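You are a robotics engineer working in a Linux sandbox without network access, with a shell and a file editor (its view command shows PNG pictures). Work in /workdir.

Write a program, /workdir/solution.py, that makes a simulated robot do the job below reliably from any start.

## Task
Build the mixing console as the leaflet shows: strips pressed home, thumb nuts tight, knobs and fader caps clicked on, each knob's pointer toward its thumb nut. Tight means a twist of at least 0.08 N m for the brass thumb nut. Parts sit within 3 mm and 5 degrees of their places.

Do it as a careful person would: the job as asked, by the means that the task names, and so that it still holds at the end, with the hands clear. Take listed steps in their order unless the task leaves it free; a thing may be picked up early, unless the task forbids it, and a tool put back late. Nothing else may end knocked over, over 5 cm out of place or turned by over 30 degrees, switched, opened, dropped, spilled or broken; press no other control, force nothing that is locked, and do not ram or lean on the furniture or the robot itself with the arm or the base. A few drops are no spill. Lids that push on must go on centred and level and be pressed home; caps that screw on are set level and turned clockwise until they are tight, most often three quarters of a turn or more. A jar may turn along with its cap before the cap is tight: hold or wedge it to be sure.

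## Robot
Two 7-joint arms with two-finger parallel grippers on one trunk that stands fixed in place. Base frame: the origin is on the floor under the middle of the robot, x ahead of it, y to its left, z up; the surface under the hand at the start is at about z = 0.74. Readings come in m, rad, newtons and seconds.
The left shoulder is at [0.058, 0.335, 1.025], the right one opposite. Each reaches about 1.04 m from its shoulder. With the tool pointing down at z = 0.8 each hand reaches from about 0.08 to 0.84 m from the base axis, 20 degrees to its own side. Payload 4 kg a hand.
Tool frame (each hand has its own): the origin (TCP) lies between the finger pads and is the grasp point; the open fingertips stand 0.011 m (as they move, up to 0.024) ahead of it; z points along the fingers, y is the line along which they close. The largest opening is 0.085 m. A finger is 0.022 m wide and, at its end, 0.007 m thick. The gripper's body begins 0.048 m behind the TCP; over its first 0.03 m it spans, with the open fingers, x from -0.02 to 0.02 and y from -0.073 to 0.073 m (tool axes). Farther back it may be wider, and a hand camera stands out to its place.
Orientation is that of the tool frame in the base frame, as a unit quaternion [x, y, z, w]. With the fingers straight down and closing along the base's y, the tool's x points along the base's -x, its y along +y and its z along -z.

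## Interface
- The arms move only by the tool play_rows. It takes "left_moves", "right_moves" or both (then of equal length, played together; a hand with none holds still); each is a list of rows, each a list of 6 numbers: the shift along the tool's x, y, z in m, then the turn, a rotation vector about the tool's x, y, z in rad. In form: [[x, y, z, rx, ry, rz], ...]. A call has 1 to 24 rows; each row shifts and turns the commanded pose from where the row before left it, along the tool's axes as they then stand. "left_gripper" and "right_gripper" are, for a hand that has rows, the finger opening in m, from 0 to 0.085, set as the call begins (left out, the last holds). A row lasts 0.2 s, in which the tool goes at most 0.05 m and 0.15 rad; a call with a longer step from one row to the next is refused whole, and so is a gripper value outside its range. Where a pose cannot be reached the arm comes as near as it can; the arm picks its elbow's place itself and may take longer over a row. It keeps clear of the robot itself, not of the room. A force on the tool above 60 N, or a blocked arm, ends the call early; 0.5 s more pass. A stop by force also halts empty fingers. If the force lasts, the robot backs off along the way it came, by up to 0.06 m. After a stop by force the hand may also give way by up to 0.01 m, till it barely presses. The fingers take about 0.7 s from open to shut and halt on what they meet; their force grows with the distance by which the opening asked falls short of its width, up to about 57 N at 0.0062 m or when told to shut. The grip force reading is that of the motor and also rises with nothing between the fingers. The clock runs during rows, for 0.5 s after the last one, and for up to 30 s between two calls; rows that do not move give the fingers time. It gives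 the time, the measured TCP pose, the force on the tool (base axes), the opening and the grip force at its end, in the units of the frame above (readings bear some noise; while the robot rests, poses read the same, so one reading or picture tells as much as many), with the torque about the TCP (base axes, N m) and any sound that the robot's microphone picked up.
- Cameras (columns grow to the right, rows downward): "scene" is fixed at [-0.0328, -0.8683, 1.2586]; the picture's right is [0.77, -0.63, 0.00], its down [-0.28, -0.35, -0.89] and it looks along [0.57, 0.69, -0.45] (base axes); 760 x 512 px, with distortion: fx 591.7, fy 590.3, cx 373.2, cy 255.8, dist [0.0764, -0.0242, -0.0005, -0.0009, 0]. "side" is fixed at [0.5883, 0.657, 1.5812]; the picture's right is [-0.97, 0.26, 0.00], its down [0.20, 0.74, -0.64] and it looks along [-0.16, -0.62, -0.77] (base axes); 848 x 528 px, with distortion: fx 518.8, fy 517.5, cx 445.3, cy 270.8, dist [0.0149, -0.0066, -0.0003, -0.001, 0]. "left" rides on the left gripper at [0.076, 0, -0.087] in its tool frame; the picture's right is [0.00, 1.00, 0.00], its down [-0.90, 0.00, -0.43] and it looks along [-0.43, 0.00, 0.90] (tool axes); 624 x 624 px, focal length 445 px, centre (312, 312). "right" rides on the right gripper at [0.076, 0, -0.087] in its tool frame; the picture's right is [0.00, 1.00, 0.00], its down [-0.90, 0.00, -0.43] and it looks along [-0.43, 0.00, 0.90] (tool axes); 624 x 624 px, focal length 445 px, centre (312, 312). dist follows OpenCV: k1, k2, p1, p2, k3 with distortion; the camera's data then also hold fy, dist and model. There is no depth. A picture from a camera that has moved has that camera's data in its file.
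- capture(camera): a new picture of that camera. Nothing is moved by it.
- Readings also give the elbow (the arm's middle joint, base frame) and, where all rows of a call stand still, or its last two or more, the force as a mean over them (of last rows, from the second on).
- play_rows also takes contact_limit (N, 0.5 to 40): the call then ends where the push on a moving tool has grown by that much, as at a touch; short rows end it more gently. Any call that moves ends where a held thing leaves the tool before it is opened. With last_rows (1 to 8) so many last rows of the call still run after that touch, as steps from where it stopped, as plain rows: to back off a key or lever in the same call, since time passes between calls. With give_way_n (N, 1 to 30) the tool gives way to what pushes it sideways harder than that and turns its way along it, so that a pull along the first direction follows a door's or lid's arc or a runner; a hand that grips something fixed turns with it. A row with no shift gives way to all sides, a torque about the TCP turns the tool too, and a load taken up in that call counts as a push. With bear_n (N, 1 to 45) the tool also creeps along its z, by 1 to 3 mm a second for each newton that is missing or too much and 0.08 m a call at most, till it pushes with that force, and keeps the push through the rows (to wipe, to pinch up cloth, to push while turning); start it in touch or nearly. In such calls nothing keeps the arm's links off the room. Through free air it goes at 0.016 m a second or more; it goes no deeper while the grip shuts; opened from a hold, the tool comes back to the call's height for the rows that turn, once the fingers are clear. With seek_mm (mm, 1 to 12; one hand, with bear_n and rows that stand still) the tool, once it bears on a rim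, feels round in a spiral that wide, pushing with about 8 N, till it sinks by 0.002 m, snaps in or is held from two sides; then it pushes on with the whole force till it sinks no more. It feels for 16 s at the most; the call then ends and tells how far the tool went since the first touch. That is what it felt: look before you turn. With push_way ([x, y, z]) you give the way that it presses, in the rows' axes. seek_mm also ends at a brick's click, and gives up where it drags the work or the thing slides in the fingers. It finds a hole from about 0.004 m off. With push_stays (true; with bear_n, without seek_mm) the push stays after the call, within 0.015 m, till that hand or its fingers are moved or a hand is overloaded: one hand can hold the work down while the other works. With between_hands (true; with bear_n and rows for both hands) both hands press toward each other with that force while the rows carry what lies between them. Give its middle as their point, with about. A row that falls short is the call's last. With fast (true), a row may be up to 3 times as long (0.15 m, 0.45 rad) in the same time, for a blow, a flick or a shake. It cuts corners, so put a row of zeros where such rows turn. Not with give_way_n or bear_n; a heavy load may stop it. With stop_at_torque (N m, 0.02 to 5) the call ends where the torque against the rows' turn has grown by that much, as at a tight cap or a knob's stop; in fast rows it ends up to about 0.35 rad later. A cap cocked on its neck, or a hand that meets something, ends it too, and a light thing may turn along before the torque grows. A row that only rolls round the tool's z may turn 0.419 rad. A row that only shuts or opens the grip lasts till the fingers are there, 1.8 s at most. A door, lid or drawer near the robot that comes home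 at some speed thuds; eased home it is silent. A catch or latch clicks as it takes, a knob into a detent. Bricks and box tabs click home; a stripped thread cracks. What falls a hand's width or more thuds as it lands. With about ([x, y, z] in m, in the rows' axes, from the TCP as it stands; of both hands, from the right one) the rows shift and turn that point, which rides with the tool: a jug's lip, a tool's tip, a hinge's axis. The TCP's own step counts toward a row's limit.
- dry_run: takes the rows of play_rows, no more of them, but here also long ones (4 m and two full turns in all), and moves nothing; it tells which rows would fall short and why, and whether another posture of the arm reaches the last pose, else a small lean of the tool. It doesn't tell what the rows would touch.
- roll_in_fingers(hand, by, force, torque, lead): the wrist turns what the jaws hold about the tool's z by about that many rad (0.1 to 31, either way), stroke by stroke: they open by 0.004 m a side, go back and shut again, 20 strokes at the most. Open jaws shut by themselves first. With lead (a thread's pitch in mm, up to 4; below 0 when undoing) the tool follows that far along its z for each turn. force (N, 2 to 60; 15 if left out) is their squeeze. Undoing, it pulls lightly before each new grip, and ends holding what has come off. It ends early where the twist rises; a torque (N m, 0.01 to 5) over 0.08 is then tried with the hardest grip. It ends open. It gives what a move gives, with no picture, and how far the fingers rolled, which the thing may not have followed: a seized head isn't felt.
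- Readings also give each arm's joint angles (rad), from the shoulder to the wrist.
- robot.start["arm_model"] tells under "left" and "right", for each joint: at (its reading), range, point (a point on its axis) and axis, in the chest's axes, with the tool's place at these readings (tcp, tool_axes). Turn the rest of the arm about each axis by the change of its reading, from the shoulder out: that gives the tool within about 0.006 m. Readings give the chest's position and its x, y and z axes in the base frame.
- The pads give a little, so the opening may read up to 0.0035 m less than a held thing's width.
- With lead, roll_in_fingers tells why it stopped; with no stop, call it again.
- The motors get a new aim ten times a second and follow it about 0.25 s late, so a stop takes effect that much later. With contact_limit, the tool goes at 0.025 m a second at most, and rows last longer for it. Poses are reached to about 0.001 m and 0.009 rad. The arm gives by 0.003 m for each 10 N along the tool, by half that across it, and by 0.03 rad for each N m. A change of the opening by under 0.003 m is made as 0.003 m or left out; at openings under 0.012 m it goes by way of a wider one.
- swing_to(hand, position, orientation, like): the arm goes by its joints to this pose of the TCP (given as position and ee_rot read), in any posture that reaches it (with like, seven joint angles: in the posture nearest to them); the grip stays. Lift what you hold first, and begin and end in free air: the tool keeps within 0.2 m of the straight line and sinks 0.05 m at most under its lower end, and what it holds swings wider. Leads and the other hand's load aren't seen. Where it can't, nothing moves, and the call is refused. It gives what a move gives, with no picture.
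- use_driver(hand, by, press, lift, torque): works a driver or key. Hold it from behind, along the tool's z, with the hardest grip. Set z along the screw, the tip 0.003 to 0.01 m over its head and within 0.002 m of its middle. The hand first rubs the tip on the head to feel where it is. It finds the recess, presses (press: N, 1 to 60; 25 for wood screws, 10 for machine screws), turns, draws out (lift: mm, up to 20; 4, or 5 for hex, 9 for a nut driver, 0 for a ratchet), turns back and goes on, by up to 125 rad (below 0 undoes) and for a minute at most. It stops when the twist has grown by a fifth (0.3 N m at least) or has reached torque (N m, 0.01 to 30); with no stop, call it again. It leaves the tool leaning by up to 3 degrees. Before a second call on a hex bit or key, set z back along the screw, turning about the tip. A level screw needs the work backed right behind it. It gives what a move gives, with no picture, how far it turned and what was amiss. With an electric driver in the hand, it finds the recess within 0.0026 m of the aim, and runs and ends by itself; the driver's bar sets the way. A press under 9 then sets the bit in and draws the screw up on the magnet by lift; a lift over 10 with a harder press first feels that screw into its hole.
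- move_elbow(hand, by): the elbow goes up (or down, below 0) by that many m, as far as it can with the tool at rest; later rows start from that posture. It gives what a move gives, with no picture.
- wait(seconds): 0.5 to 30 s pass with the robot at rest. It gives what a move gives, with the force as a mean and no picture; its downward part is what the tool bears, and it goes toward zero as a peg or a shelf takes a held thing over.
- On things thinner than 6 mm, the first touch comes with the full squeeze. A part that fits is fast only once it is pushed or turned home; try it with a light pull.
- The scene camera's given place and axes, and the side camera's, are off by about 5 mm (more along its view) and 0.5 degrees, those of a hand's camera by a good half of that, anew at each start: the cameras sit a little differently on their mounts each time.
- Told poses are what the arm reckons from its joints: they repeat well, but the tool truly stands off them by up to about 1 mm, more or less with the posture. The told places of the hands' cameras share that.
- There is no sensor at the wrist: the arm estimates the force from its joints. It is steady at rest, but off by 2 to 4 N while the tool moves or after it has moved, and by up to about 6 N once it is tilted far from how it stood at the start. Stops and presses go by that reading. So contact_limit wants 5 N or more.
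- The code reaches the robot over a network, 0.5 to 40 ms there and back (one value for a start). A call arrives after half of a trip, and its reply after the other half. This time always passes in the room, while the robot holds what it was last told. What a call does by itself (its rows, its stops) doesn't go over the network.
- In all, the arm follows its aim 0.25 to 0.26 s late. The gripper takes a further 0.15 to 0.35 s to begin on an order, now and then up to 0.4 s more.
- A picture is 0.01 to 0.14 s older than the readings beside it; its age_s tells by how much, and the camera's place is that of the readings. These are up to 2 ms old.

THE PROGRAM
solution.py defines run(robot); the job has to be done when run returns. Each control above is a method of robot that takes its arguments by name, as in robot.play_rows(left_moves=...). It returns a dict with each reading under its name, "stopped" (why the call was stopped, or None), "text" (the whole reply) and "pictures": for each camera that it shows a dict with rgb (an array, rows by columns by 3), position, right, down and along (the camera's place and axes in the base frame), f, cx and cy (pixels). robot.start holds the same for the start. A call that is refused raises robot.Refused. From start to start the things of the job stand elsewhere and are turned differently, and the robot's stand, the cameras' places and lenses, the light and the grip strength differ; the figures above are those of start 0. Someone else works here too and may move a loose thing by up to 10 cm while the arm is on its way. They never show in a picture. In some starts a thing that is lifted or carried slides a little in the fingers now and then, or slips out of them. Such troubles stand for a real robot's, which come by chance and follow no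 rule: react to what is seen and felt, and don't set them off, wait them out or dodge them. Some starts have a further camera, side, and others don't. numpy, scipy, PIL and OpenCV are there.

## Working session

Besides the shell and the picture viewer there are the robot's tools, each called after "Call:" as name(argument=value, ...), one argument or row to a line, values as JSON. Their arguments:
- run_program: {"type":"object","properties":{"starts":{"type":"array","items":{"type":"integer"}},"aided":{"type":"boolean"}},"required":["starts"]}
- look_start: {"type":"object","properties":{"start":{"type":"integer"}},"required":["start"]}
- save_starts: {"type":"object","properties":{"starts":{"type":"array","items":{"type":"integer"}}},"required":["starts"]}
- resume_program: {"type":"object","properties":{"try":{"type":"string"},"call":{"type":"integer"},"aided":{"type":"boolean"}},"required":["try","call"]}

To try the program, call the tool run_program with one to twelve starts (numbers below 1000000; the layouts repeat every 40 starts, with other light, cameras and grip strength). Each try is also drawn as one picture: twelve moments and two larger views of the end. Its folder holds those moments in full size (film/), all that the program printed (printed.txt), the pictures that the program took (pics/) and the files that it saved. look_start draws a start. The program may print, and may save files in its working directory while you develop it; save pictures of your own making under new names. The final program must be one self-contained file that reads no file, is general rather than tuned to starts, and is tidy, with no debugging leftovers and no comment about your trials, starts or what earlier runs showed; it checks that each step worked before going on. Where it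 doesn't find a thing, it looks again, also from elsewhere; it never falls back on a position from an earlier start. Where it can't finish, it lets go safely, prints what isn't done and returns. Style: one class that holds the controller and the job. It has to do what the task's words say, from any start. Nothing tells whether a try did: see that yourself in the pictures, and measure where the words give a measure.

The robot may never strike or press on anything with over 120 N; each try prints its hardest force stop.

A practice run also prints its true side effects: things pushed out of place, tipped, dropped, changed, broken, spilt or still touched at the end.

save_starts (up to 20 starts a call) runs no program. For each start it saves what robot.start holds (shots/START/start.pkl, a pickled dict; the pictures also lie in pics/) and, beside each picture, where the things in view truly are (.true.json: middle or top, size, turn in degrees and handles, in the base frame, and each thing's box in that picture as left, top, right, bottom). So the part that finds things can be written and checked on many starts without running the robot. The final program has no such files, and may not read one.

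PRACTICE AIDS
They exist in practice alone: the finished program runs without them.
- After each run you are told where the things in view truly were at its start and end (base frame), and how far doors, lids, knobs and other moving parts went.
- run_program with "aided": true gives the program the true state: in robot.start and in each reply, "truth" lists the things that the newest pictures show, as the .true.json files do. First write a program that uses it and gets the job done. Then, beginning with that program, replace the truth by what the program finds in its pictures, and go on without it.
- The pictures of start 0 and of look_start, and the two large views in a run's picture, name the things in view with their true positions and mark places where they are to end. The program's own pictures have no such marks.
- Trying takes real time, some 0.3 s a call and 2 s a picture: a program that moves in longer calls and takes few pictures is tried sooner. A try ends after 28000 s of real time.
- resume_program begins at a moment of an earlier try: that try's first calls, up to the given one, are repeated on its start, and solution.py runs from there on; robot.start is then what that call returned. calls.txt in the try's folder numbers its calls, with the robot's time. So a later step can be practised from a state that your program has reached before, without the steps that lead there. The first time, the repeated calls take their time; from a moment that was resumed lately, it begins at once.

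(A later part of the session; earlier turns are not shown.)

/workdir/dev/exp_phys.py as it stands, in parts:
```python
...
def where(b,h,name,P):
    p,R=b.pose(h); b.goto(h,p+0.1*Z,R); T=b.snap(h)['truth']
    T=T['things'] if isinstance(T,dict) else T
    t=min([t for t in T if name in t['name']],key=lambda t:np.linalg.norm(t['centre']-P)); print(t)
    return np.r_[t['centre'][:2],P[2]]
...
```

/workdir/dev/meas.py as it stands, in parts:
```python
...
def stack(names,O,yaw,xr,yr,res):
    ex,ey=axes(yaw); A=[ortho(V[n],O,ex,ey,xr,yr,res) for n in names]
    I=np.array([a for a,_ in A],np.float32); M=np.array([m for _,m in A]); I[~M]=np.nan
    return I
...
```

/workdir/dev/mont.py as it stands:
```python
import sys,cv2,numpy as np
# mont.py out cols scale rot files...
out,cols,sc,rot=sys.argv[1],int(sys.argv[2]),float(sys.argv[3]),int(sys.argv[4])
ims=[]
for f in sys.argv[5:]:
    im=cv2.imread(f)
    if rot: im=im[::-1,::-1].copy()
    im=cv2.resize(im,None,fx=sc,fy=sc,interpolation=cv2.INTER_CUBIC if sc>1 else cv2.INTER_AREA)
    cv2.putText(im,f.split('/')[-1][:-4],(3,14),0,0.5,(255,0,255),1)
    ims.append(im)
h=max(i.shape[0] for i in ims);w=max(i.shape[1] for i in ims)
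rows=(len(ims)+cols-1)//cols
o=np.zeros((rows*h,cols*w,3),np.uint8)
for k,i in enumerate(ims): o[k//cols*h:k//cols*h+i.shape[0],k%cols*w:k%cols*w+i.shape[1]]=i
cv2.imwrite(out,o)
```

Call:
resume_program(
  try="runs/010_start0",
  call=89,
)

```text
start 0: the program ran to its end; ended at 510 s after 137 calls; force stops 0; side effects: none; picture: runs/012_start0/film.png
truly, at the start (base frame, m): console frame middle [0.587, -0.094, 0.772], turned -89.0 degrees; red channel strip middle [0.434, -0.517, 0.76], turned 179.0 degrees; yellow channel strip middle [0.63, 0.101, 0.772], turned -89.0 degrees; green channel strip middle [0.419, 0.052, 0.76], turned 1.0 degrees; blue channel strip middle [0.626, -0.266, 0.772], turned -91.0 degrees; brass thumb nut middle [0.728, -0.361, 0.747], turned 172.0 degrees; brass thumb nut middle [0.556, -0.335, 0.747], turned -86.0 degrees; brass thumb nut middle [0.719, 0.194, 0.747], turned 16.0 degrees; brass thumb nut middle [0.614, 0.281, 0.747], turned 91.0 degrees; large red knob middle [0.436, 0.41, 0.749], turned -125.0 degrees; large yellow knob middle [0.519, -0.476, 0.749], turned 96.0 degrees; large green knob middle [0.447, -0.189, 0.749], turned -22.0 degrees; large blue knob middle [0.428, 0.354, 0.749], turned 124.0 degrees; small red knob middle [0.4, 0.23, 0.749], turned 87.0 degrees; small yellow knob middle [0.654, -0.451, 0.749], turned 99.0 degrees; small green knob middle [0.594, -0.529, 0.749], turned -52.0 degrees
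truly, at the end (base frame, m): console frame middle [0.548, -0.094, 0.772], turned -89.0 degrees; red channel strip middle [0.555, -0.004, 0.784], turned -89.0 degrees; yellow channel strip middle [0.63, 0.101, 0.772], turned -89.0 degrees; green channel strip middle [0.408, 0.052, 0.76], turned 0.0 degrees; blue channel strip middle [0.557, -0.13, 0.783], turned -90.0 degrees; brass thumb nut middle [0.631, -0.003, 0.801], turned 128.0 degrees; brass thumb nut middle [0.556, -0.334, 0.747], turned -74.0 degrees; brass thumb nut middle [0.719, 0.194, 0.747], turned 16.0 degrees; brass thumb nut middle [0.614, 0.281, 0.747], turned 91.0 degrees; large red knob middle [0.436, 0.41, 0.749], turned -125.0 degrees; large yellow knob middle [0.519, -0.476, 0.749], turned 96.0 degrees; large green knob middle [0.436, -0.128, 0.749], turned -17.0 degrees; large blue knob middle [0.428, 0.354, 0.749], turned 124.0 degrees; small red knob middle [0.4, 0.23, 0.749], turned 87.0 degrees; small yellow knob middle [0.654, -0.451, 0.749], turned 99.0 degrees; small green knob middle [0.594, -0.529, 0.749], turned -52.0 degrees
.1 -1.1 -0.3] Mz 0.21 w 0.0307 q7 -0.365 t 428.5 ['fingers rolled: 12.008', 'strokes: 6']
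## roll [-1.3 -1.3  2.4] F [-0.5 -0.5  0.5] Mz 0.06 w 0.0307 q7 -1.009 t 444.2 ['fingers rolled: 1.536', 'strokes: 3', 'stopped: the twist at the wrist rose to the torque asked for']
    ik [-0.285  0.34  -0.2    2.036  0.095  0.774 -1.944]
## grip [ 0.1  0.1 -0.1] F [ 1.   0.1 -1.2] Mz 0.09 w 0.0141 q7 -2.0 t 453.6 []
    ik [ 0.501  0.767 -0.2    1.269  0.154  1.12  -0.7  ]
## cap 2 2 [2.  2.7 8.1] F [ 1.3 -0.   1.1] Mz 0.2 w 0.0141 q7 -0.703 t 464.7 ['stopped in row 7 ( the force on the tool']
## seek [15.   1.2 -1.4] F [ 1.2 -0.6  0.4] Mz 0.02 w 0.0141 q7 -0.661 t 482.6 ['the right tool went since the first touch: [-0.0017, -0.013, -0.0094]', 'stopped in row 3 ( it sank and bears aga']
## open [16.4  0.9 -2.2] F [ 3.1  1.1 -1.2] Mz 0.03 w 0.0259 q7 -0.661 t 483.6 []
## up [-1.5  0.4 40.3] F [ 0.1 -0.5 -1.6] Mz 0.01 w 0.0259 q7 -0.693 t 484.6 []
## over [-0.2 -0.5  9.4] F [ 1.  -0.7  0.2] Mz 0.03 w 0.0 q7 -0.703 t 486.4 []
## top [-0.2  0.2 -5.5] F [ 1.   0.8 -0.8] Mz 0.28 w 0.0 q7 -0.696 t 488.5 []
## press [-0.1  0.3 -7.7] F [-0.3  0.8  0.6] Mz 0.25 w 0.0 q7 -0.696 t 489.2 []
## press [-1.1  0.2 -7.5] F [ 0.9 -0.3  6.1] Mz 0.27 w 0.0 q7 -0.698 t 489.9 []
## press [-1.5  0.3 -7.7] F [ 0.3 -1.1 10.3] Mz 0.29 w 0.0 q7 -0.698 t 490.6 []
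## press [-1.5  0.6 -7.7] F [ 0.7 -1.3 14.8] Mz 0.26 w 0.0 q7 -0.698 t 491.3 []
## press [-1.8  1.4 -7.6] F [ 1.9 -1.6 19.4] Mz 0.26 w 0.0 q7 -0.7 t 492.0 []
## press [-3.   1.5 -7.9] F [-0.  -2.3 24.6] Mz 0.1 w 0.0 q7 -0.702 t 492.7 []
## press [-3.1  1.7 -7.9] F [ 1.6 -4.9 29.6] Mz 0.07 w 0.0 q7 -0.702 t 493.4 []
## press [-3.3  1.9 -8. ] F [ 1.3 -5.1 33.8] Mz 0.07 w 0.0 q7 -0.702 t 494.1 []
## press [-4.   2.3 -8.2] F [ 1.3 -5.9 37.8] Mz 0.07 w 0.0 q7 -0.702 t 494.9 []
## press [ -9.6   2.6 -13.6] F [-6.4 -3.8 32.5] Mz 0.12 w 0.0 q7 -0.703 t 495.6 []
## unload [-1.   0.3 -5.7] F [-1.8  0.2 -0.4] Mz -0.04 w 0.0 q7 -0.696 t 497.0 ['heard: pop']
## divider [-0.  -0.4 -0.3] F [1.1 0.7 0.9] Mz 0.53 w 0.007 q7 -0.543 t 503.2 []
## drag [ 0.1 -0.6 -0.3] F [-1.9 18.2  0.4] Mz 0.78 w 0.007 q7 -0.545 t 504.1 []
## drag [  1.2 -19.9  -0.5] F [-0.8 15.6 -1.9] Mz 0.82 w 0.007 q7 -0.571 t 505.4 []
## drag [  1.  -30.4  -0.6] F [ 1.5 14.8 -2.9] Mz 0.63 w 0.007 q7 -0.574 t 506.5 []
## drag [  0.4 -40.2  -0.3] F [ 0.2 14.  -3. ] Mz 0.74 w 0.007 q7 -0.592 t 507.4 []
## open [  0.4 -40.3  -0.2] F [-1.1 -0.3  0.6] Mz 0.03 w 0.025 q7 -0.588 t 508.9 []
```

```bash
cd /workdir; grep '##' runs/012_start0/printed.txt | cut -c4-270
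```

```text
touch cheek 0.0582 False
touch deck 0.0501 True
touch plate 0.0533 True
touch tab 0.0754 True
touch lever 0.0632 True
touch shaft 0.0654 True
touch table 0.0002 True
grip [ 0.3 -0.5  0.8] F [-1.5 -0.8  0.3] Mz 0.11 w 0.0198 q7 -0.901 t 180.6 []
grip [0.1 0.6 0.4] F [ 0.2  0.7 -0.2] Mz 0.04 w 0.0198 q7 -0.812 t 189.3 []
nut 0 0 [-0.4 -0.2 10.8] F [ 0.7 -0.6  0.1] Mz 0.24 w 0.0198 q7 -2.046 t 200.8 ['stopped in row 7 ( the force on the tool']
nut 1 0 [ 0.2  0.6 11.7] F [-0.1  0.6 -1.7] Mz -0.01 w 0.0198 q7 -2.042 t 204.1 ['stopped in row 6 ( the force on the tool']
nut -1 0 [-0.8 -0.4 11.3] F [0.  0.1 0.2] Mz 0.22 w 0.0198 q7 -2.04 t 208.8 ['stopped in row 7 ( the force on the tool']
nut 0 1 [ 0.2  0.1 10.3] F [-0.2 -1.3 -0.4] Mz 0.17 w 0.0198 q7 -2.04 t 214.2 ['stopped in row 7 ( the force on the tool']
nut 0 -1 [ 0.2 -0.5  6.9] F [ 0.7  0.4 -0.8] Mz 0.21 w 0.0198 q7 -2.049 t 219.5 ['stopped in row 7 ( the force on the tool']
nut 2 0 [ 2.3 -0.2 11.3] F [ 0.3 -0.5 -0.1] Mz 0.06 w 0.0198 q7 -2.039 t 225.6 ['stopped in row 7 ( the force on the tool']
nut -2 0 [-1.8  0.6 11.5] F [0.3 0.7 1.5] Mz 0.22 w 0.0198 q7 -2.047 t 231.9 ['stopped in row 6 ( the force on the tool']
nut 0 2 [-0.6  1.6 11.4] F [-0.8 -0.4  1.7] Mz 0.3 w 0.0198 q7 -2.042 t 237.9 ['stopped in row 6 ( the force on the tool']
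nut 0 -2 [-0.  -0.7  6.7] F [ 0.9  2.3 -0.2] Mz 0.13 w 0.0198 q7 -2.042 t 241.6 ['stopped in row 7 ( the force on the tool']
nut 2 2 [ 1.8  2.  11.4] F [-0.6 -0.1  0.5] Mz 0.15 w 0.0198 q7 -2.037 t 245.5 ['stopped in row 7 ( the force on the tool']
seek [-1.1 -2.2  6.3] F [ 0.6 -0.5  1. ] Mz 0.13 w 0.0198 q7 -2.044 t 255.0 ['the right tool went since the first touch: [-0.004, 0.0029, -0.0048]', 'stopped in row 3 ( it sank and bears aga']
roll [-1.4 -2.1  5.6] F [ 0.3 -0.5  0. ] Mz -0.07 w 0.0307 q7 -1.457 t 312.2 ['fingers rolled: 12.008', 'strokes: 5']
roll [-1.6 -2.1  4.1] F [ 0.1  0.1 -1. ] Mz 0.33 w 0.0307 q7 -0.906 t 370.1 ['fingers rolled: 12.008', 'strokes: 5']
roll [-1.5 -1.1  2.6] F [-0.1 -1.1 -0.3] Mz 0.21 w 0.0307 q7 -0.365 t 428.5 ['fingers rolled: 12.008', 'strokes: 6']
roll [-1.3 -1.3  2.4] F [-0.5 -0.5  0.5] Mz 0.06 w 0.0307 q7 -1.009 t 444.2 ['fingers rolled: 1.536', 'strokes: 3', 'stopped: the twist at the wrist rose to the torque asked for']
grip [ 0.1  0.1 -0.1] F [ 1.   0.1 -1.2] Mz 0.09 w 0.0141 q7 -2.0 t 453.6 []
cap 2 2 [2.  2.7 8.1] F [ 1.3 -0.   1.1] Mz 0.2 w 0.0141 q7 -0.703 t 464.7 ['stopped in row 7 ( the force on the tool']
seek [15.   1.2 -1.4] F [ 1.2 -0.6  0.4] Mz 0.02 w 0.0141 q7 -0.661 t 482.6 ['the right tool went since the first touch: [-0.0017, -0.013, -0.0094]', 'stopped in row 3 ( it sank and bears aga']
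open [16.4  0.9 -2.2] F [ 3.1  1.1 -1.2] Mz 0.03 w 0.0259 q7 -0.661 t 483.6 []
up [-1.5  0.4 40.3] F [ 0.1 -0.5 -1.6] Mz 0.01 w 0.0259 q7 -0.693 t 484.6 []
over [-0.2 -0.5  9.4] F [ 1.  -0.7  0.2] Mz 0.03 w 0.0 q7 -0.703 t 486.4 []
top [-0.2  0.2 -5.5] F [ 1.   0.8 -0.8] Mz 0.28 w 0.0 q7 -0.696 t 488.5 []
press [-0.1  0.3 -7.7] F [-0.3  0.8  0.6] Mz 0.25 w 0.0 q7 -0.696 t 489.2 []
press [-1.1  0.2 -7.5] F [ 0.9 -0.3  6.1] Mz 0.27 w 0.0 q7 -0.698 t 489.9 []
press [-1.5  0.3 -7.7] F [ 0.3 -1.1 10.3] Mz 0.29 w 0.0 q7 -0.698 t 490.6 []
press [-1.5  0.6 -7.7] F [ 0.7 -1.3 14.8] Mz 0.26 w 0.0 q7 -0.698 t 491.3 []
press [-1.8  1.4 -7.6] F [ 1.9 -1.6 19.4] Mz 0.26 w 0.0 q7 -0.7 t 492.0 []
press [-3.   1.5 -7.9] F [-0.  -2.3 24.6] Mz 0.1 w 0.0 q7 -0.702 t 492.7 []
press [-3.1  1.7 -7.9] F [ 1.6 -4.9 29.6] Mz 0.07 w 0.0 q7 -0.702 t 493.4 []
press [-3.3  1.9 -8. ] F [ 1.3 -5.1 33.8] Mz 0.07 w 0.0 q7 -0.702 t 494.1 []
press [-4.   2.3 -8.2] F [ 1.3 -5.9 37.8] Mz 0.07 w 0.0 q7 -0.702 t 494.9 []
press [ -9.6   2.6 -13.6] F [-6.4 -3.8 32.5] Mz 0.12 w 0.0 q7 -0.703 t 495.6 []
unload [-1.   0.3 -5.7] F [-1.8  0.2 -0.4] Mz -0.04 w 0.0 q7 -0.696 t 497.0 ['heard: pop']
divider [-0.  -0.4 -0.3] F [1.1 0.7 0.9] Mz 0.53 w 0.007 q7 -0.543 t 503.2 []
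drag [ 0.1 -0.6 -0.3] F [-1.9 18.2  0.4] Mz 0.78 w 0.007 q7 -0.545 t 504.1 []
drag [  1.2 -19.9  -0.5] F [-0.8 15.6 -1.9] Mz 0.82 w 0.007 q7 -0.571 t 505.4 []
drag [  1.  -30.4  -0.6] F [ 1.5 14.8 -2.9] Mz 0.63 w 0.007 q7 -0.574 t 506.5 []
drag [  0.4 -40.2  -0.3] F [ 0.2 14.  -3. ] Mz 0.74 w 0.007 q7 -0.592 t 507.4 []
open [  0.4 -40.3  -0.2] F [-1.1 -0.3  0.6] Mz 0.03 w 0.025 q7 -0.588 t 508.9 []
```

```bash
cd /workdir; python - <<'EOF'
import cv2,numpy as np
L=[('runs/006_start0/d0',312,300),('runs/012_start0/c1',312,370),('runs/006_start0/d5',312,330),('runs/012_start0/n1',312,370),('runs/007_start0/c0',312,300),('runs/007_start0/c2',312,370),('runs/006_start0/c1',312,380),('runs/012_start0/n4',312,280)]
o=[]
for f,u,v in L:
    im=cv2.imread(f+'.png')[v-95:v+95,u-95:u+95][::-1,::-1]; o.append(cv2.resize(im,None,fx=2,fy=2,interpolation=cv2.INTER_CUBIC))
cv2.imwrite('dev/m.png',np.vstack([np.hstack(o[:4]),np.hstack(o[4:])]))
EOF
python dev/mont.py dev/m2.png 3 0.8 1 runs/012_start0/{n1,c1,c3}.png
```

```text
(no output)
```

View /workdir/dev/m.png

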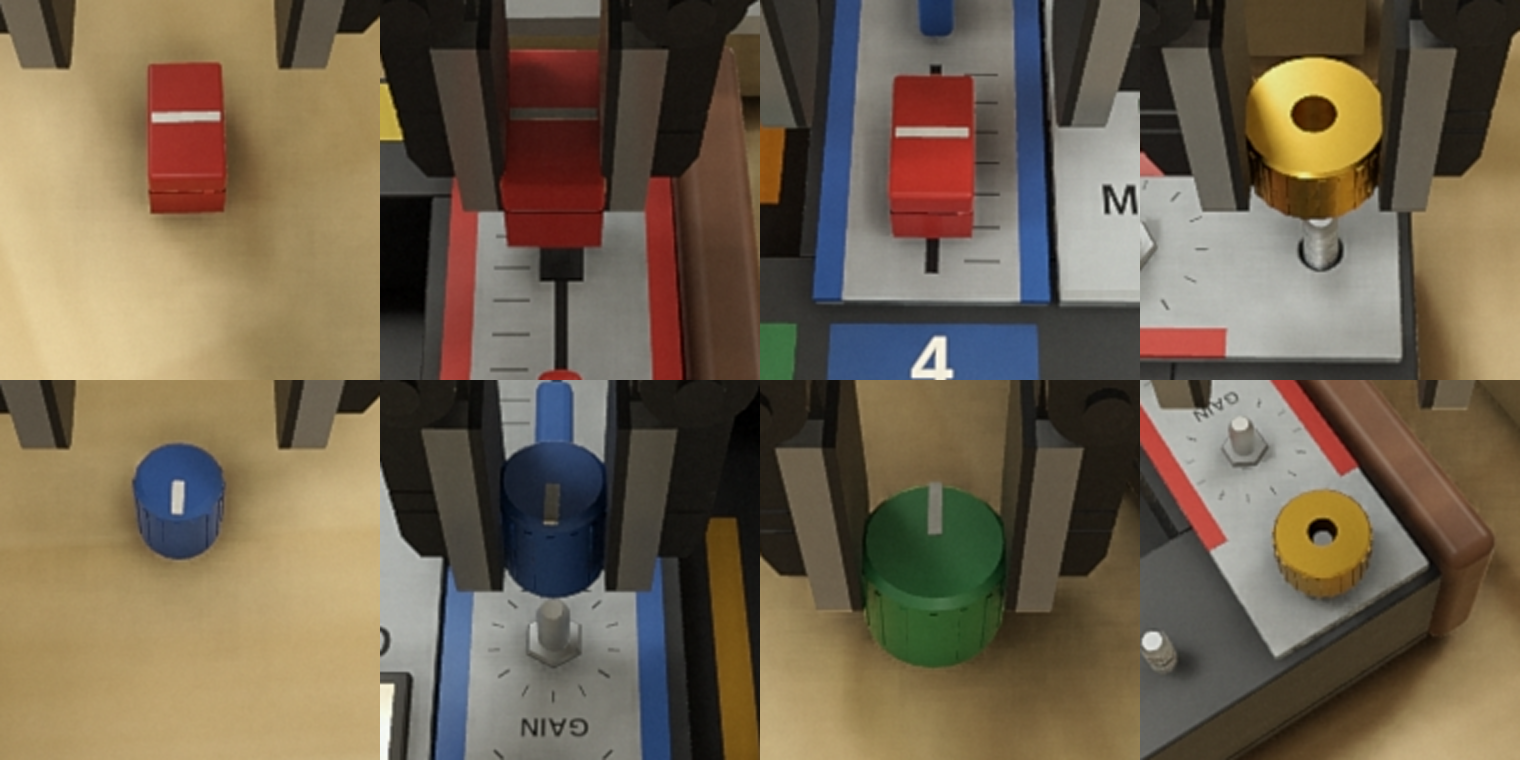

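View /workdir/dev/m2.png

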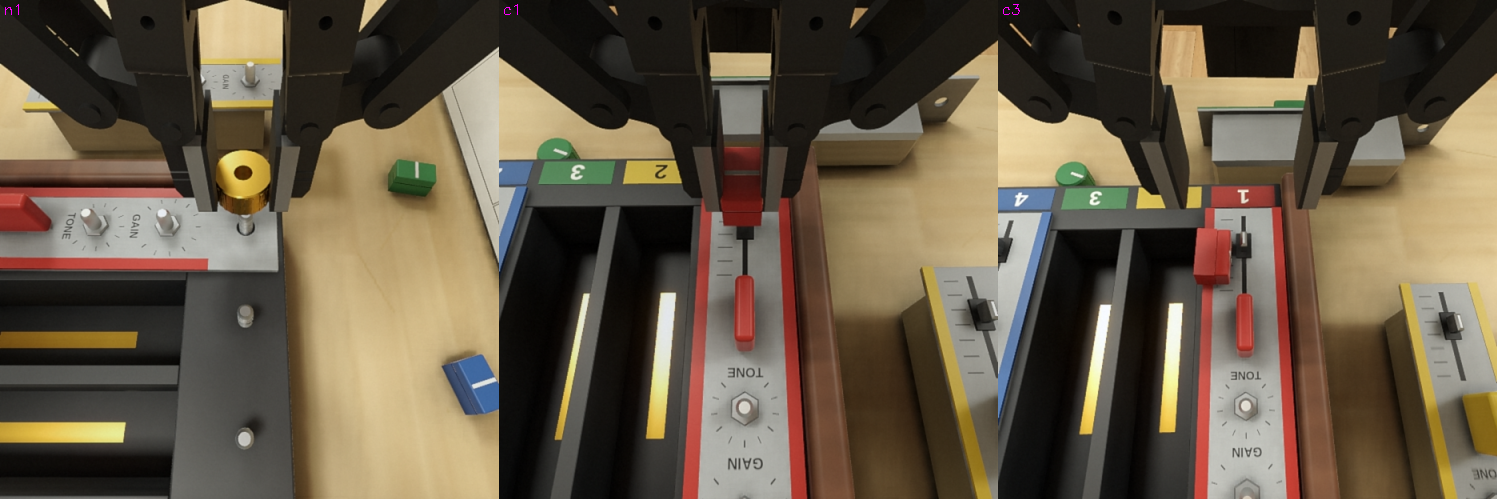

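```bash
mkdir -p /workdir/src; cd /workdir; cat > src/a_shapes.py <<'EOF'
"""Builds the mixing console: strips, thumb nuts, large knobs, small knobs, fader caps.

Every thing is a small set of boxes and cylinders.  These shapes serve to find the things in
the hand cameras' pictures, to measure their poses from their edges, and to keep the hands clear.
"""
from functools import lru_cache
from itertools import combinations, product
from types import SimpleNamespace

import cv2
import numpy as np
from scipy.spatial.transform import Rotation

MM = 0.001
TABLE_Z = 0.74
UP = np.array([0.0, 0.0, 1.0])
HANDS = ("left", "right")

TABLE, RED, YELLOW, GREEN, BLUE, GREY, WOOD, DARK, BLACK, WHITE, BRASS, STEEL, HAND = range(13)
COLOURS = {RED: "red", YELLOW: "yellow", GREEN: "green", BLUE: "blue"}
# Brightness, red/green and blue/green of each paint, as logarithms relative to the table top.
TONES = np.array([
    [0.0, 0.0, 0.0], [-0.7, 0.9, 0.15], [-0.2, 0.0, -0.7], [-0.7, -0.68, -0.17], [-0.7, -0.5, 0.7],
    [-0.1, -0.12, 0.27], [-0.7, 0.2, 0.05], [-1.0, -0.12, 0.27], [-1.7, -0.1, 0.25],
    [0.1, -0.12, 0.25], [-0.3, 0.15, -0.75], [-0.4, -0.08, 0.15], [-1.7, -0.1, 0.25]])

# The console's frame: x across the bays, y toward the studs.  A strip's frame has the same axes.
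BAY_X = {RED: -90.0, YELLOW: -48.0, GREEN: -6.0, BLUE: 36.0}
STRIP_Y, STRIP_Z, TAB_Y = 9.3, 10.0, -23.0
PLATE_TOP = 43.0
STEPS = ("strip", "nut", "large knob", "small knob", "cap")
# Per small part: its place along the strip, the height of its underside there, its width, its height.
PARTS = {
    "nut": SimpleNamespace(y=76.0, z=43.3, width=20.0, height=15.0),
    "large knob": SimpleNamespace(y=41.2, z=45.0, width=21.6, height=18.0),
    "small knob": SimpleNamespace(y=9.0, z=45.0, width=15.6, height=18.0),
    "cap": SimpleNamespace(y=-67.0, z=44.5, width=14.0, height=16.0),
}
LEAFLET_LEAN = 0.44


def rotation(vector):
    return cv2.Rodrigues(np.array(vector, float))[0]


def rotation_vector(matrix):
    return Rotation.from_matrix(matrix).as_rotvec()


def yawed(angle):
    return rotation(UP * angle)


def unit(vector):
    return vector / np.maximum(np.linalg.norm(vector, axis=-1, keepdims=True), 1e-12)


def wrapped(angle):
    return (angle + np.pi) % (2 * np.pi) - np.pi


def pose(axes=np.eye(3), origin=(0.0, 0.0, 0.0)):
    matrix = np.eye(4)
    matrix[:3, :3], matrix[:3, 3] = axes, origin
    return matrix


def shifted(frame, shift):
    return pose(frame[:3, :3], frame[:3, 3] + shift)


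def inverse(frame):
    return pose(frame[:3, :3].T, -frame[:3, :3].T @ frame[:3, 3])


def apply(frame, points):
    return points @ frame[:3, :3].T + frame[:3, 3]


def box(x, y, z, paint, is_round=False):
    """A solid from its ranges in mm: centre, half sizes, whether it is round about z, paint."""
    ranges = np.array([x, y, z], float) * MM
    return [*ranges.mean(1), *np.ptp(ranges, axis=1) / 2, is_round, paint]


def around(middle, size):
    return middle - size / 2, middle + size / 2


def disc(x, y, diameter, z, paint):
    return box(around(x, diameter), around(y, diameter), z, paint, True)


def console_solids():
    solids = [box((-112, 112), (-100.5, 100.5), (0, 50), DARK),
              box((58, 112), (-81, 100), (50, 53), GREY),
              box((63, 107), (26, 53), (53, 56), BLACK), box((63, 107), (62, 90), (53, 56), BLACK),
              box((66, 104), (29, 50), (56, 56.1), WHITE), box((66, 104), (65, 87), (56, 56.1), WHITE),
              box((-126, -112), (-104.5, 104.5), (0, 58), WOOD), box((112, 126), (-104.5, 104.5), (0, 58), WOOD)]
    for colour, x in BAY_X.items():
        solids += [box(around(x, 35), (-71.4, 59.3), (50, 50.05), BLACK),
                   box(around(x, 36.5), around(-92, 14), (50, 50.3), colour),
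                   disc(x, STRIP_Y + PARTS["nut"].y, 6, (50, 64), STEEL)]
    return solids


def strip_solids(colour):
    solids = [box(around(0, 33), (-79.4, 48.6), (0, 40), STEEL),
              box(around(0, 41), (-90, 90), (40, PLATE_TOP), GREY),
              box((-20.5, -15.5), (-90, 60), (PLATE_TOP, PLATE_TOP + 0.2), colour),
              box((15.5, 20.5), (-90, 60), (PLATE_TOP, PLATE_TOP + 0.2), colour),
              box(around(0, 7), around(TAB_Y, 24), (PLATE_TOP, 65), colour),
              box(around(0, 2.2), (-85, -41), (PLATE_TOP, PLATE_TOP + 0.1), BLACK),
              box(around(0, 8), around(PARTS["cap"].y, 14), (PLATE_TOP, 45), BLACK),
              box(around(0, 3), around(PARTS["cap"].y, 8), (45, 53), STEEL)]
    return solids + [disc(0, PARTS[kind].y, 6, (PLATE_TOP, 55), STEEL) for kind in ("large knob", "small knob")]


def part_solids(kind, colour):
    width, top = PARTS[kind].width, PARTS[kind].height
    if kind == "nut":
        return [disc(0, 0, width, (0, top), BRASS), disc(0, 0, 6.4, (-0.05, top + 0.05), BLACK)]
    mark = BLACK if colour == YELLOW else WHITE
    if kind == "cap":
        return [box(around(0, width), around(0, 22), (0, top), colour),
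                box(around(0, width - 1), around(0, 1.6), (top, top + 0.2), mark)]
    return [disc(0, 0, width, (0, top - 1), colour), disc(0, 0, width - 1.2, (top - 1, top), colour),
            box(around(0, 2), (0.5, width / 2 - 0.8), (top, top + 0.3), mark)]


def leaflet_solids():
    return [box((-200, 200), (0, 3), (0, 270), WHITE)]


def tip_reach(opening):
    """How far the fingertips stand ahead of the tool's origin."""
    return (np.sqrt(57.15 ** 2 - (opening / MM / 2 - 5.8) ** 2) - 32.8) * MM


def hand_solids(opening):
    tip, inner = tip_reach(opening) / MM, opening / MM / 2
    solids = [box((-20, 20), around(0, max(132, 2 * inner + 62)), (-78, -48), HAND),
              disc(0, 0, 92, (-150, -68), HAND), disc(0, 0, 100, (-310, -150), HAND),
              disc(0, 0, 160, (-235, -165), HAND)]
    for low, high, thick, half in ((0, 6, 8.5, 11), (6, 20, 12.5, 11), (20, 37, 17, 13.5),
                                   (37, 48, 31, 13.5), (48, tip + 48, 33, 19.5)):
        solids += [box((-half, half), (side * inner, side * (inner + thick)), (tip - high, tip - low), HAND)
                   for side in (-1, 1)]
    return solids


def outline_samples(solids, spacing):
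    """Points on the solids' rims and edges, with the edges' directions."""
    points, tangents = [], []
    for solid in solids:
        centre, half = solid[:3], solid[3:6]
        levels = (-1, 1) if half[2] > 0.75 * MM else (1,)
        if solid[6]:
            angles = np.linspace(0, 2 * np.pi, max(12, int(2 * np.pi * half[0] / spacing)), endpoint=False)
            cos, sin, one = np.cos(angles), np.sin(angles), np.ones_like(angles)
            points += [centre + half * np.c_[cos, sin, level * one] for level in levels]
            tangents += [np.c_[-sin, cos, 0 * one]] * len(levels)
            continue
        for axis in range(3 if len(levels) == 2 else 2):
            count = max(1, int(2 * half[axis] / spacing))
            run = np.outer((np.arange(count) + 0.5) * 2 / count - 1, np.eye(3)[axis])
            for signs in product((-1, 1), (-1, 1) if axis == 2 else levels):
                points.append(centre + half * (run + np.insert(signs, axis, 0)))
                tangents.append(np.tile(np.eye(3)[axis], (count, 1)))
    return np.vstack(points), np.vstack(tangents)


def surface_samples(solids):
    """Points all over the solids' surfaces, closer together on thin solids."""
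    points = []
    for solid in solids:
        half = solid[3:6]
        spacing = np.clip(np.sort(half)[1] * 0.6, 5 * MM, 18 * MM)
        grid = np.array(list(product(*(np.linspace(-1, 1, int(np.ceil(2 * h / spacing)) + 1) for h in half))))
        grid = grid[np.abs(grid).max(1) > 0.999]
        if solid[6]:
            grid[:, :2] = unit(grid[:, :2]) * np.abs(grid[:, :2]).max(1, keepdims=True)
        points.append(solid[:3] + half * grid)
    return np.vstack(points)


@lru_cache(maxsize=None)
def shape(kind, variant=None):
    """The shape of a kind of thing; the variant is its colour, or a hand's opening."""
    builders = {"console": console_solids, "leaflet": leaflet_solids,
                "strip": lambda: strip_solids(variant), "hand": lambda: hand_solids(variant)}
    solids = np.array(builders[kind]() if kind in builders else part_solids(kind, variant), float)
    low, high = (solids[:, :3] - solids[:, 3:6]).min(0), (solids[:, :3] + solids[:, 3:6]).max(0)
    edges, tangents = outline_samples(solids, np.clip(np.max(high - low) / 65, 0.8 * MM, 5 * MM))
    return SimpleNamespace(solids=solids, centre=(low + high) / 2, half=(high - low) / 2, edges=edges,
                           tangents=tangents, corners=np.array(list(product(*zip(low, high)))),
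                           surface=surface_samples(solids[solids[:, 5] > 0.75 * MM]))


def make_thing(kind, colour, frame):
    return SimpleNamespace(kind=kind, colour=colour, frame=frame, shape=shape(kind, colour))


def moved(thing, frame):
    return SimpleNamespace(**{**vars(thing), "frame": frame})


def middle(thing):
    return apply(thing.frame, thing.shape.centre)


def resting(kind, colour, axes, place, level=TABLE_Z):
    """A thing with these axes that rests on a level surface with its middle over the place."""
    form = shape(kind, colour)
    origin = np.r_[place[:2] - axes[:2] @ form.centre, level - np.min(form.surface @ axes[2])]
    return make_thing(kind, colour, pose(axes, origin))


def ray_lengths(origin, rays, centres, halves, rounds):
    """How far each ray goes until it enters each solid; infinite where it misses."""
    offset = origin - centres
    slope = 1 / np.where(np.abs(rays) < 1e-9, 1e-9, rays)[:, None]
    mid, span = -offset * slope, halves * np.abs(slope)
    enter, leave = (mid - span).max(2), (mid + span).min(2)
    if np.any(rounds):
        flat, off = rays[:, :2], offset[rounds, :2]
        square = np.maximum((flat ** 2).sum(1, keepdims=True), 1e-12)
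        closest = -(flat @ off.T) / square
        chord = closest ** 2 - ((off ** 2).sum(1) - halves[rounds, 0] ** 2) / square
        root = np.sqrt(np.abs(chord)) * np.sign(chord)
        enter[:, rounds] = np.maximum(enter[:, rounds], closest - root)
        leave[:, rounds] = np.minimum(leave[:, rounds], closest + root)
    return np.where((enter <= leave) & (enter > 0), enter, np.inf)


def cast(eye, rays, things):
    """For each ray: its length to the first hit, the paint there, and which thing it is (-1: table)."""
    length = np.where(rays[:, 2] < -1e-3, (TABLE_Z - 0.5 * MM - eye[2]) / np.minimum(rays[:, 2], -1e-3), 9.0)
    paint, owner = np.full(len(rays), TABLE), np.full(len(rays), -1)
    for index, thing in enumerate(things):
        form, axes = thing.shape, thing.frame[:3, :3]
        origin, local = (eye - thing.frame[:3, 3]) @ axes, rays @ axes
        toward = form.centre - origin
        near = np.flatnonzero(toward @ toward - np.maximum(local @ toward, 0) ** 2 <= form.half @ form.half)
        if len(near):
            solids = form.solids
            lengths = ray_lengths(origin, local[near], solids[:, :3], solids[:, 3:6], solids[:, 6] > 0)
            first, shortest = lengths.argmin(1), lengths.min(1)
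            closer = shortest < length[near]
            hit = near[closer]
            length[hit], paint[hit], owner[hit] = shortest[closer], solids[first[closer], 7], index
    return length, paint, owner


def distance_to(points, things, limit=0.03):
    """The least distance of any of the points from the things, or the limit if that is less."""
    least = limit
    for thing in things:
        form = thing.shape
        local = (points - thing.frame[:3, 3]) @ thing.frame[:3, :3]
        local = local[(np.abs(local - form.centre) < form.half + max(least, 0)).all(1)]
        if len(local):
            solids = form.solids
            offset = np.abs(local[:, None] - solids[:, :3])
            rounds = solids[:, 6] > 0
            offset[:, rounds, 0], offset[:, rounds, 1] = np.hypot(offset[:, rounds, 0], offset[:, rounds, 1]), 0
            gap = offset - solids[:, 3:6]
            least = min(least, np.min(np.linalg.norm(np.maximum(gap, 0), axis=2) + np.minimum(gap.max(2), 0)))
    return least
EOF
cat > src/b_vision.py <<'EOF'


# Seeing

# Typical tones (red/green, blue/green) of each kind of pixel, in light, sheen and shade.
SWATCHES = ((TABLE, 0.0, 0.0), (TABLE, 0.08, -0.14), (GREY, -0.12, 0.27), (WOOD, 0.22, 0.07),
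            (RED, 0.9, 0.13), (RED, 0.52, 0.17), (YELLOW, 0.0, -0.55), (YELLOW, 0.15, -0.7),
            (GREEN, -0.6, -0.12), (GREEN, -0.42, 0.03), (BLUE, -0.5, 0.7), (BLUE, -0.36, 0.55))


def tones_of(rgb):
    logs = np.log(rgb + 10.0)
    return np.stack([logs.mean(-1), logs[..., 0] - logs[..., 1], logs[..., 2] - logs[..., 1]], -1)


def told_camera(picture):
    left, _, right = np.linalg.svd(np.array([picture["right"], picture["down"], picture["along"]]).T)
    return pose(left @ right, picture["position"])


def table_tone(pictures):
    """The table top's tone in one camera: that of most of the bright, warm pixels in its middle."""
    tones = np.vstack([tones_of(p["rgb"][150:375:3, ::3].astype(np.float32)).reshape(-1, 3) for p in pictures])
    tones = tones[(tones[:, 2] < -0.15) & (tones[:, 0] > np.median(tones[:, 0]) - 0.15)]
    return np.median(tones, axis=0)


def make_view(picture, mount, tone, hand):
    """A picture with its camera's pose, each pixel's tone and sort, and the hand that shows in it."""
    rgb = picture["rgb"].astype(np.float32)
    smooth = tones_of(cv2.GaussianBlur(rgb, (0, 0), 0.7)) - tone
    swatches = np.array(SWATCHES)
    nearest = ((smooth[..., None, 1:] - swatches[:, 1:]) ** 2).sum(-1).argmin(-1)
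    sorts = swatches[nearest, 0].astype(np.uint8)
    sorts[np.isin(sorts, (TABLE, GREY)) & (smooth[..., 0] < -0.75)] = DARK
    return SimpleNamespace(rgb=rgb, tones=smooth, sorts=sorts, frame=told_camera(picture) @ mount, hand=hand,
                           focal=picture["f"], centre=np.array([picture["cx"], picture["cy"]]) - 0.5,
                           size=np.array(rgb.shape[1::-1]))


def project(view, points):
    local = (points - view.frame[:3, 3]) @ view.frame[:3, :3]
    return local[..., :2] / np.maximum(local[..., 2:], 1e-3) * view.focal + view.centre


def rays_through(view, pixels):
    flat = (pixels - view.centre) / view.focal
    return unit(np.concatenate([flat, np.ones_like(flat[..., :1])], -1)) @ view.frame[:3, :3].T


def on_level(view, pixels, height):
    rays, eye = rays_through(view, pixels), view.frame[:3, 3]
    return eye + rays * (height - eye[2]) / np.minimum(rays[..., 2:], -1e-3)


def inside(view, pixels, margin=0):
    return ((pixels >= margin) & (pixels <= view.size - 1 - margin)).all(-1)


def sample(image, pixels):
    pixels = pixels.astype(np.float32)
    return cv2.remap(image, pixels[..., 0], pixels[..., 1], cv2.INTER_LINEAR, borderMode=cv2.BORDER_REPLICATE)


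def visible_share(view, thing, others):
    """The share of a thing that is in the picture and not behind other things or the fingers."""
    eye, points = view.frame[:3, 3], apply(thing.frame, thing.shape.surface[::3])
    length = cast(eye, unit(points - eye), [view.hand, *others])[0]
    return np.mean(inside(view, project(view, points), 2) & (length > np.linalg.norm(points - eye, axis=1) - 2 * MM))


def contour(thing, eye):
    """A thing's edge points and their directions, with the sides of its cylinders as the eye sees them."""
    form, local_eye = thing.shape, apply(inverse(thing.frame), eye)
    points, tangents = [form.edges], [form.tangents]
    for solid in form.solids[(form.solids[:, 6] > 0) & (form.solids[:, 5] > 3 * MM)]:
        toward = local_eye[:2] - solid[:2]
        spread = np.arccos(min(1.0, solid[3] / np.linalg.norm(toward)))
        run = np.outer(np.linspace(-0.8, 0.8, 8) * solid[5], UP)
        for angle in np.arctan2(toward[1], toward[0]) + np.array([-spread, spread]):
            points.append(solid[:3] + solid[3] * np.array([np.cos(angle), np.sin(angle), 0]) + run)
            tangents.append(np.tile(UP, (len(run), 1)))
    return apply(thing.frame, np.vstack(points)), np.vstack(tangents) @ thing.frame[:3, :3].T


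def find_edges(view, thing, others, reach):
    """Looks across each visible edge of a thing for the change of paint that belongs there."""
    eye = view.frame[:3, 3]
    points, tangents = contour(thing, eye)
    pixels = project(view, points)
    along = unit(project(view, points + 0.1 * MM * tangents) - pixels)
    keep = inside(view, pixels, reach + 3)
    points, pixels, along = points[keep], pixels[keep], along[keep]
    across = along[:, ::-1] * [1, -1]
    scene = [thing, view.hand, *others]
    probes = pixels + np.array([0.0, -1.0, 1.0, -4.0, 4.0])[:, None, None] * across
    length, paint, _ = (a.reshape(5, -1) for a in cast(eye, rays_through(view, probes.reshape(-1, 2)), scene))
    expected = (TONES[paint[2]] - TONES[paint[1]]) * [0.4, 1, 1]
    keep = ((length[0] > np.linalg.norm(points - eye, axis=1) - 0.7 * MM) & (paint != HAND).all(0)
            & (np.linalg.norm(expected, axis=1) > 0.19))
    points, pixels, along, across, expected = (a[keep] for a in (points, pixels, along, across, expected))
    if len(points) == 0:
        return SimpleNamespace(points=points, across=across, found=pixels, good=keep[keep])
    steps = np.arange(-reach - 1, reach + 1.01, 0.5)
    line = pixels[:, None] + steps[:, None] * across[:, None]
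    rgb = sum(sample(view.rgb, line + side * along[:, None]) for side in (-1, 0, 1)) / 3
    tones = tones_of(rgb) * [0.4, 1, 1]
    change = tones[:, 4:] - tones[:, :-4]
    wanted = np.einsum("nsk,nk->ns", change, unit(expected))
    agreement = np.clip(wanted / (np.linalg.norm(change, axis=2) + 0.02), 0, 1)
    sharpness = np.linalg.norm(rgb[:, 3:-1] - rgb[:, 1:-3], axis=2)
    steps, rows = steps[2:-2], np.arange(len(points))
    response = np.sqrt(np.maximum(wanted, 0) * sharpness) * agreement * np.exp(-0.5 * (steps / reach) ** 2)
    best = response.argmax(1)
    window = np.abs(steps - steps[best, None]) <= 1.5
    weight = np.maximum(sharpness - 0.5 * np.max(sharpness * window, axis=1, keepdims=True), 0) * window + 1e-9 * window
    offset = (weight * steps).sum(1) / weight.sum(1)
    good = (wanted[rows, best] > np.maximum(0.04, 0.1 * np.linalg.norm(expected, axis=1))) & (np.abs(offset) < reach - 0.4)
    return SimpleNamespace(points=points, across=across, found=pixels + offset[:, None] * across, good=good)


def fit_edges(views, thing, others, slack, reaches=(10, 5, 3), axes=np.eye(3), mount_slack=(1e-7,) * 6):
    """Moves a thing until its edges lie on those in the views.

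    The slack tells how far it may be off: three shifts and three turns along the given axes.
    With mount_slack the views' common camera mount is corrected too.  The result holds the
    thing's frame, that correction, and the number and share of the edge points that agree.
    """
    start, pivot = thing.frame, middle(thing)
    stiffness = np.diag(1 / np.r_[slack, mount_slack] ** 2)
    state = np.zeros(12)

    def placed():
        turn = rotation(axes @ state[3:6])
        frame = pose(turn, pivot + axes @ state[:3] - turn @ pivot) @ start
        mount = pose(rotation(state[9:]), state[6:9])
        return frame, mount, [moved(view, view.frame @ mount) for view in views]

    for reach in reaches:
        frame, mount, cameras = placed()
        edges = [find_edges(view, moved(thing, frame), others, reach) for view in cameras]
        anchors = [apply(inverse(frame), e.points[e.good]) for e in edges]
        for scale in (reach / 2, reach / 4, reach / 6, reach / 6):
            frame, mount, cameras = placed()
            rows, errors = [], []
            for view, edge, anchor in zip(cameras, edges, anchors):
                points, across, turn = apply(frame, anchor), edge.across[edge.good], view.frame[:3, :3]
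                local = (points - view.frame[:3, 3]) @ turn
                pull = np.c_[across, -(across * local[:, :2]).sum(1) / local[:, 2]] * view.focal / local[:, 2:]
                push = pull @ turn.T
                rows.append(np.c_[push @ axes, np.cross(points - pivot, push) @ axes, -pull, -np.cross(local, pull)])
                errors.append(((edge.found[edge.good] - project(view, points)) * across).sum(1))
            rows, errors = np.vstack(rows), np.concatenate(errors)
            weighted = rows.T * (0.5 / (1 + (errors / scale) ** 2))
            normal = weighted @ rows + stiffness
            state += np.linalg.solve(normal, weighted @ errors - stiffness @ state)
    frame, mount, _ = placed()
    count = int(np.sum(np.abs(errors) < 1.2))
    return SimpleNamespace(frame=frame, mount=mount, count=count, shift=state[:6],
                           share=count / max(1, sum(len(e.points) for e in edges)),
                           doubt=np.sqrt(np.diag(np.linalg.inv(normal)))[:6])
EOF
cat > dev/vt.py <<'EOF'
import sys,pickle,glob,json,time
exec(''.join(open(f'/workdir/src/{n}.py').read() for n in ('a_shapes','b_vision')))
np.set_printoptions(suppress=True,linewidth=200,precision=3)
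def load(f): return pickle.load(open(f,'rb'))
def view_of(pic,tone,mount=np.eye(4),hand=None):
    if 'tcp' in pic:
        p,R=pic['tcp']; h=hand or ('left' if np.allclose(pic['reading']['left_position'],p) else 'right'); w=pic['reading'][h+'_width']
    else: p,R,w=pic['_tcp']
    return make_view(pic,mount,tone,make_thing('hand',round(max(w,0),3),pose(R,p)))
def overlay(view,things,others=(),scale=2,reach=3,crop=None):
    im=cv2.resize(view.rgb.astype(np.uint8)[:,:,::-1],None,fx=scale,fy=scale,interpolation=cv2.INTER_CUBIC)
    for t in things:
        e=find_edges(view,t,[o for o in list(things)+list(others) if o is not t],reach)
        for p,f,g in zip(project(view,e.points),e.found,e.good):
            q=tuple(int(v) for v in np.round(((p+0.5)*scale-0.5)*16)); 
            ok=g and np.linalg.norm(p-f)<1.2
            cv2.circle(im,q,14,(0,255,0) if ok else (255,0,255),-1,cv2.LINE_AA,4)
    return im
EOF
cat > dev/t1.py <<'EOF'
exec(open('/workdir/dev/vt.py').read())
P=[load(f) for f in sorted(glob.glob('runs/005_start0/v*.pkl'))]
tone=table_tone(P[16:]); print(tone)
V=[view_of(p,tone) for p in P]
con=make_thing('console',None,pose(yawed(np.radians(-89.26)),[0.587,-0.094,0.74]))
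t0=time.time()
r=fit_edges(V[:16],con,[],[.01,.01,1e-7,1e-7,1e-7,.05],(14,8,4,3),mount_slack=[.005]*3+[.01]*3)
print(time.time()-t0,r.count,r.share,r.frame[:3,3],np.degrees(np.arctan2(r.frame[1,0],r.frame[0,0])),r.mount[:3,3]*1000,rotation_vector(r.mount[:3,:3])*1000)
pickle.dump((tone,r.mount,r.frame),open('dev/cal0.pkl','wb'))
con.frame=r.frame
V=[view_of(p,tone,r.mount) for p in P]
cv2.imwrite('dev/m.png',np.hstack([overlay(V[i],[con],scale=1.5) for i in (2,9)]))
EOF
python dev/t1.py
```

```text
[ 5.179  0.121 -0.302]
2.8220343589782715 11557 0.6924505692031157 [ 0.586 -0.094  0.74 ] -89.34438425184767 [-2.065 -0.527 -3.155] [ 1.593 -1.836  0.306]
```

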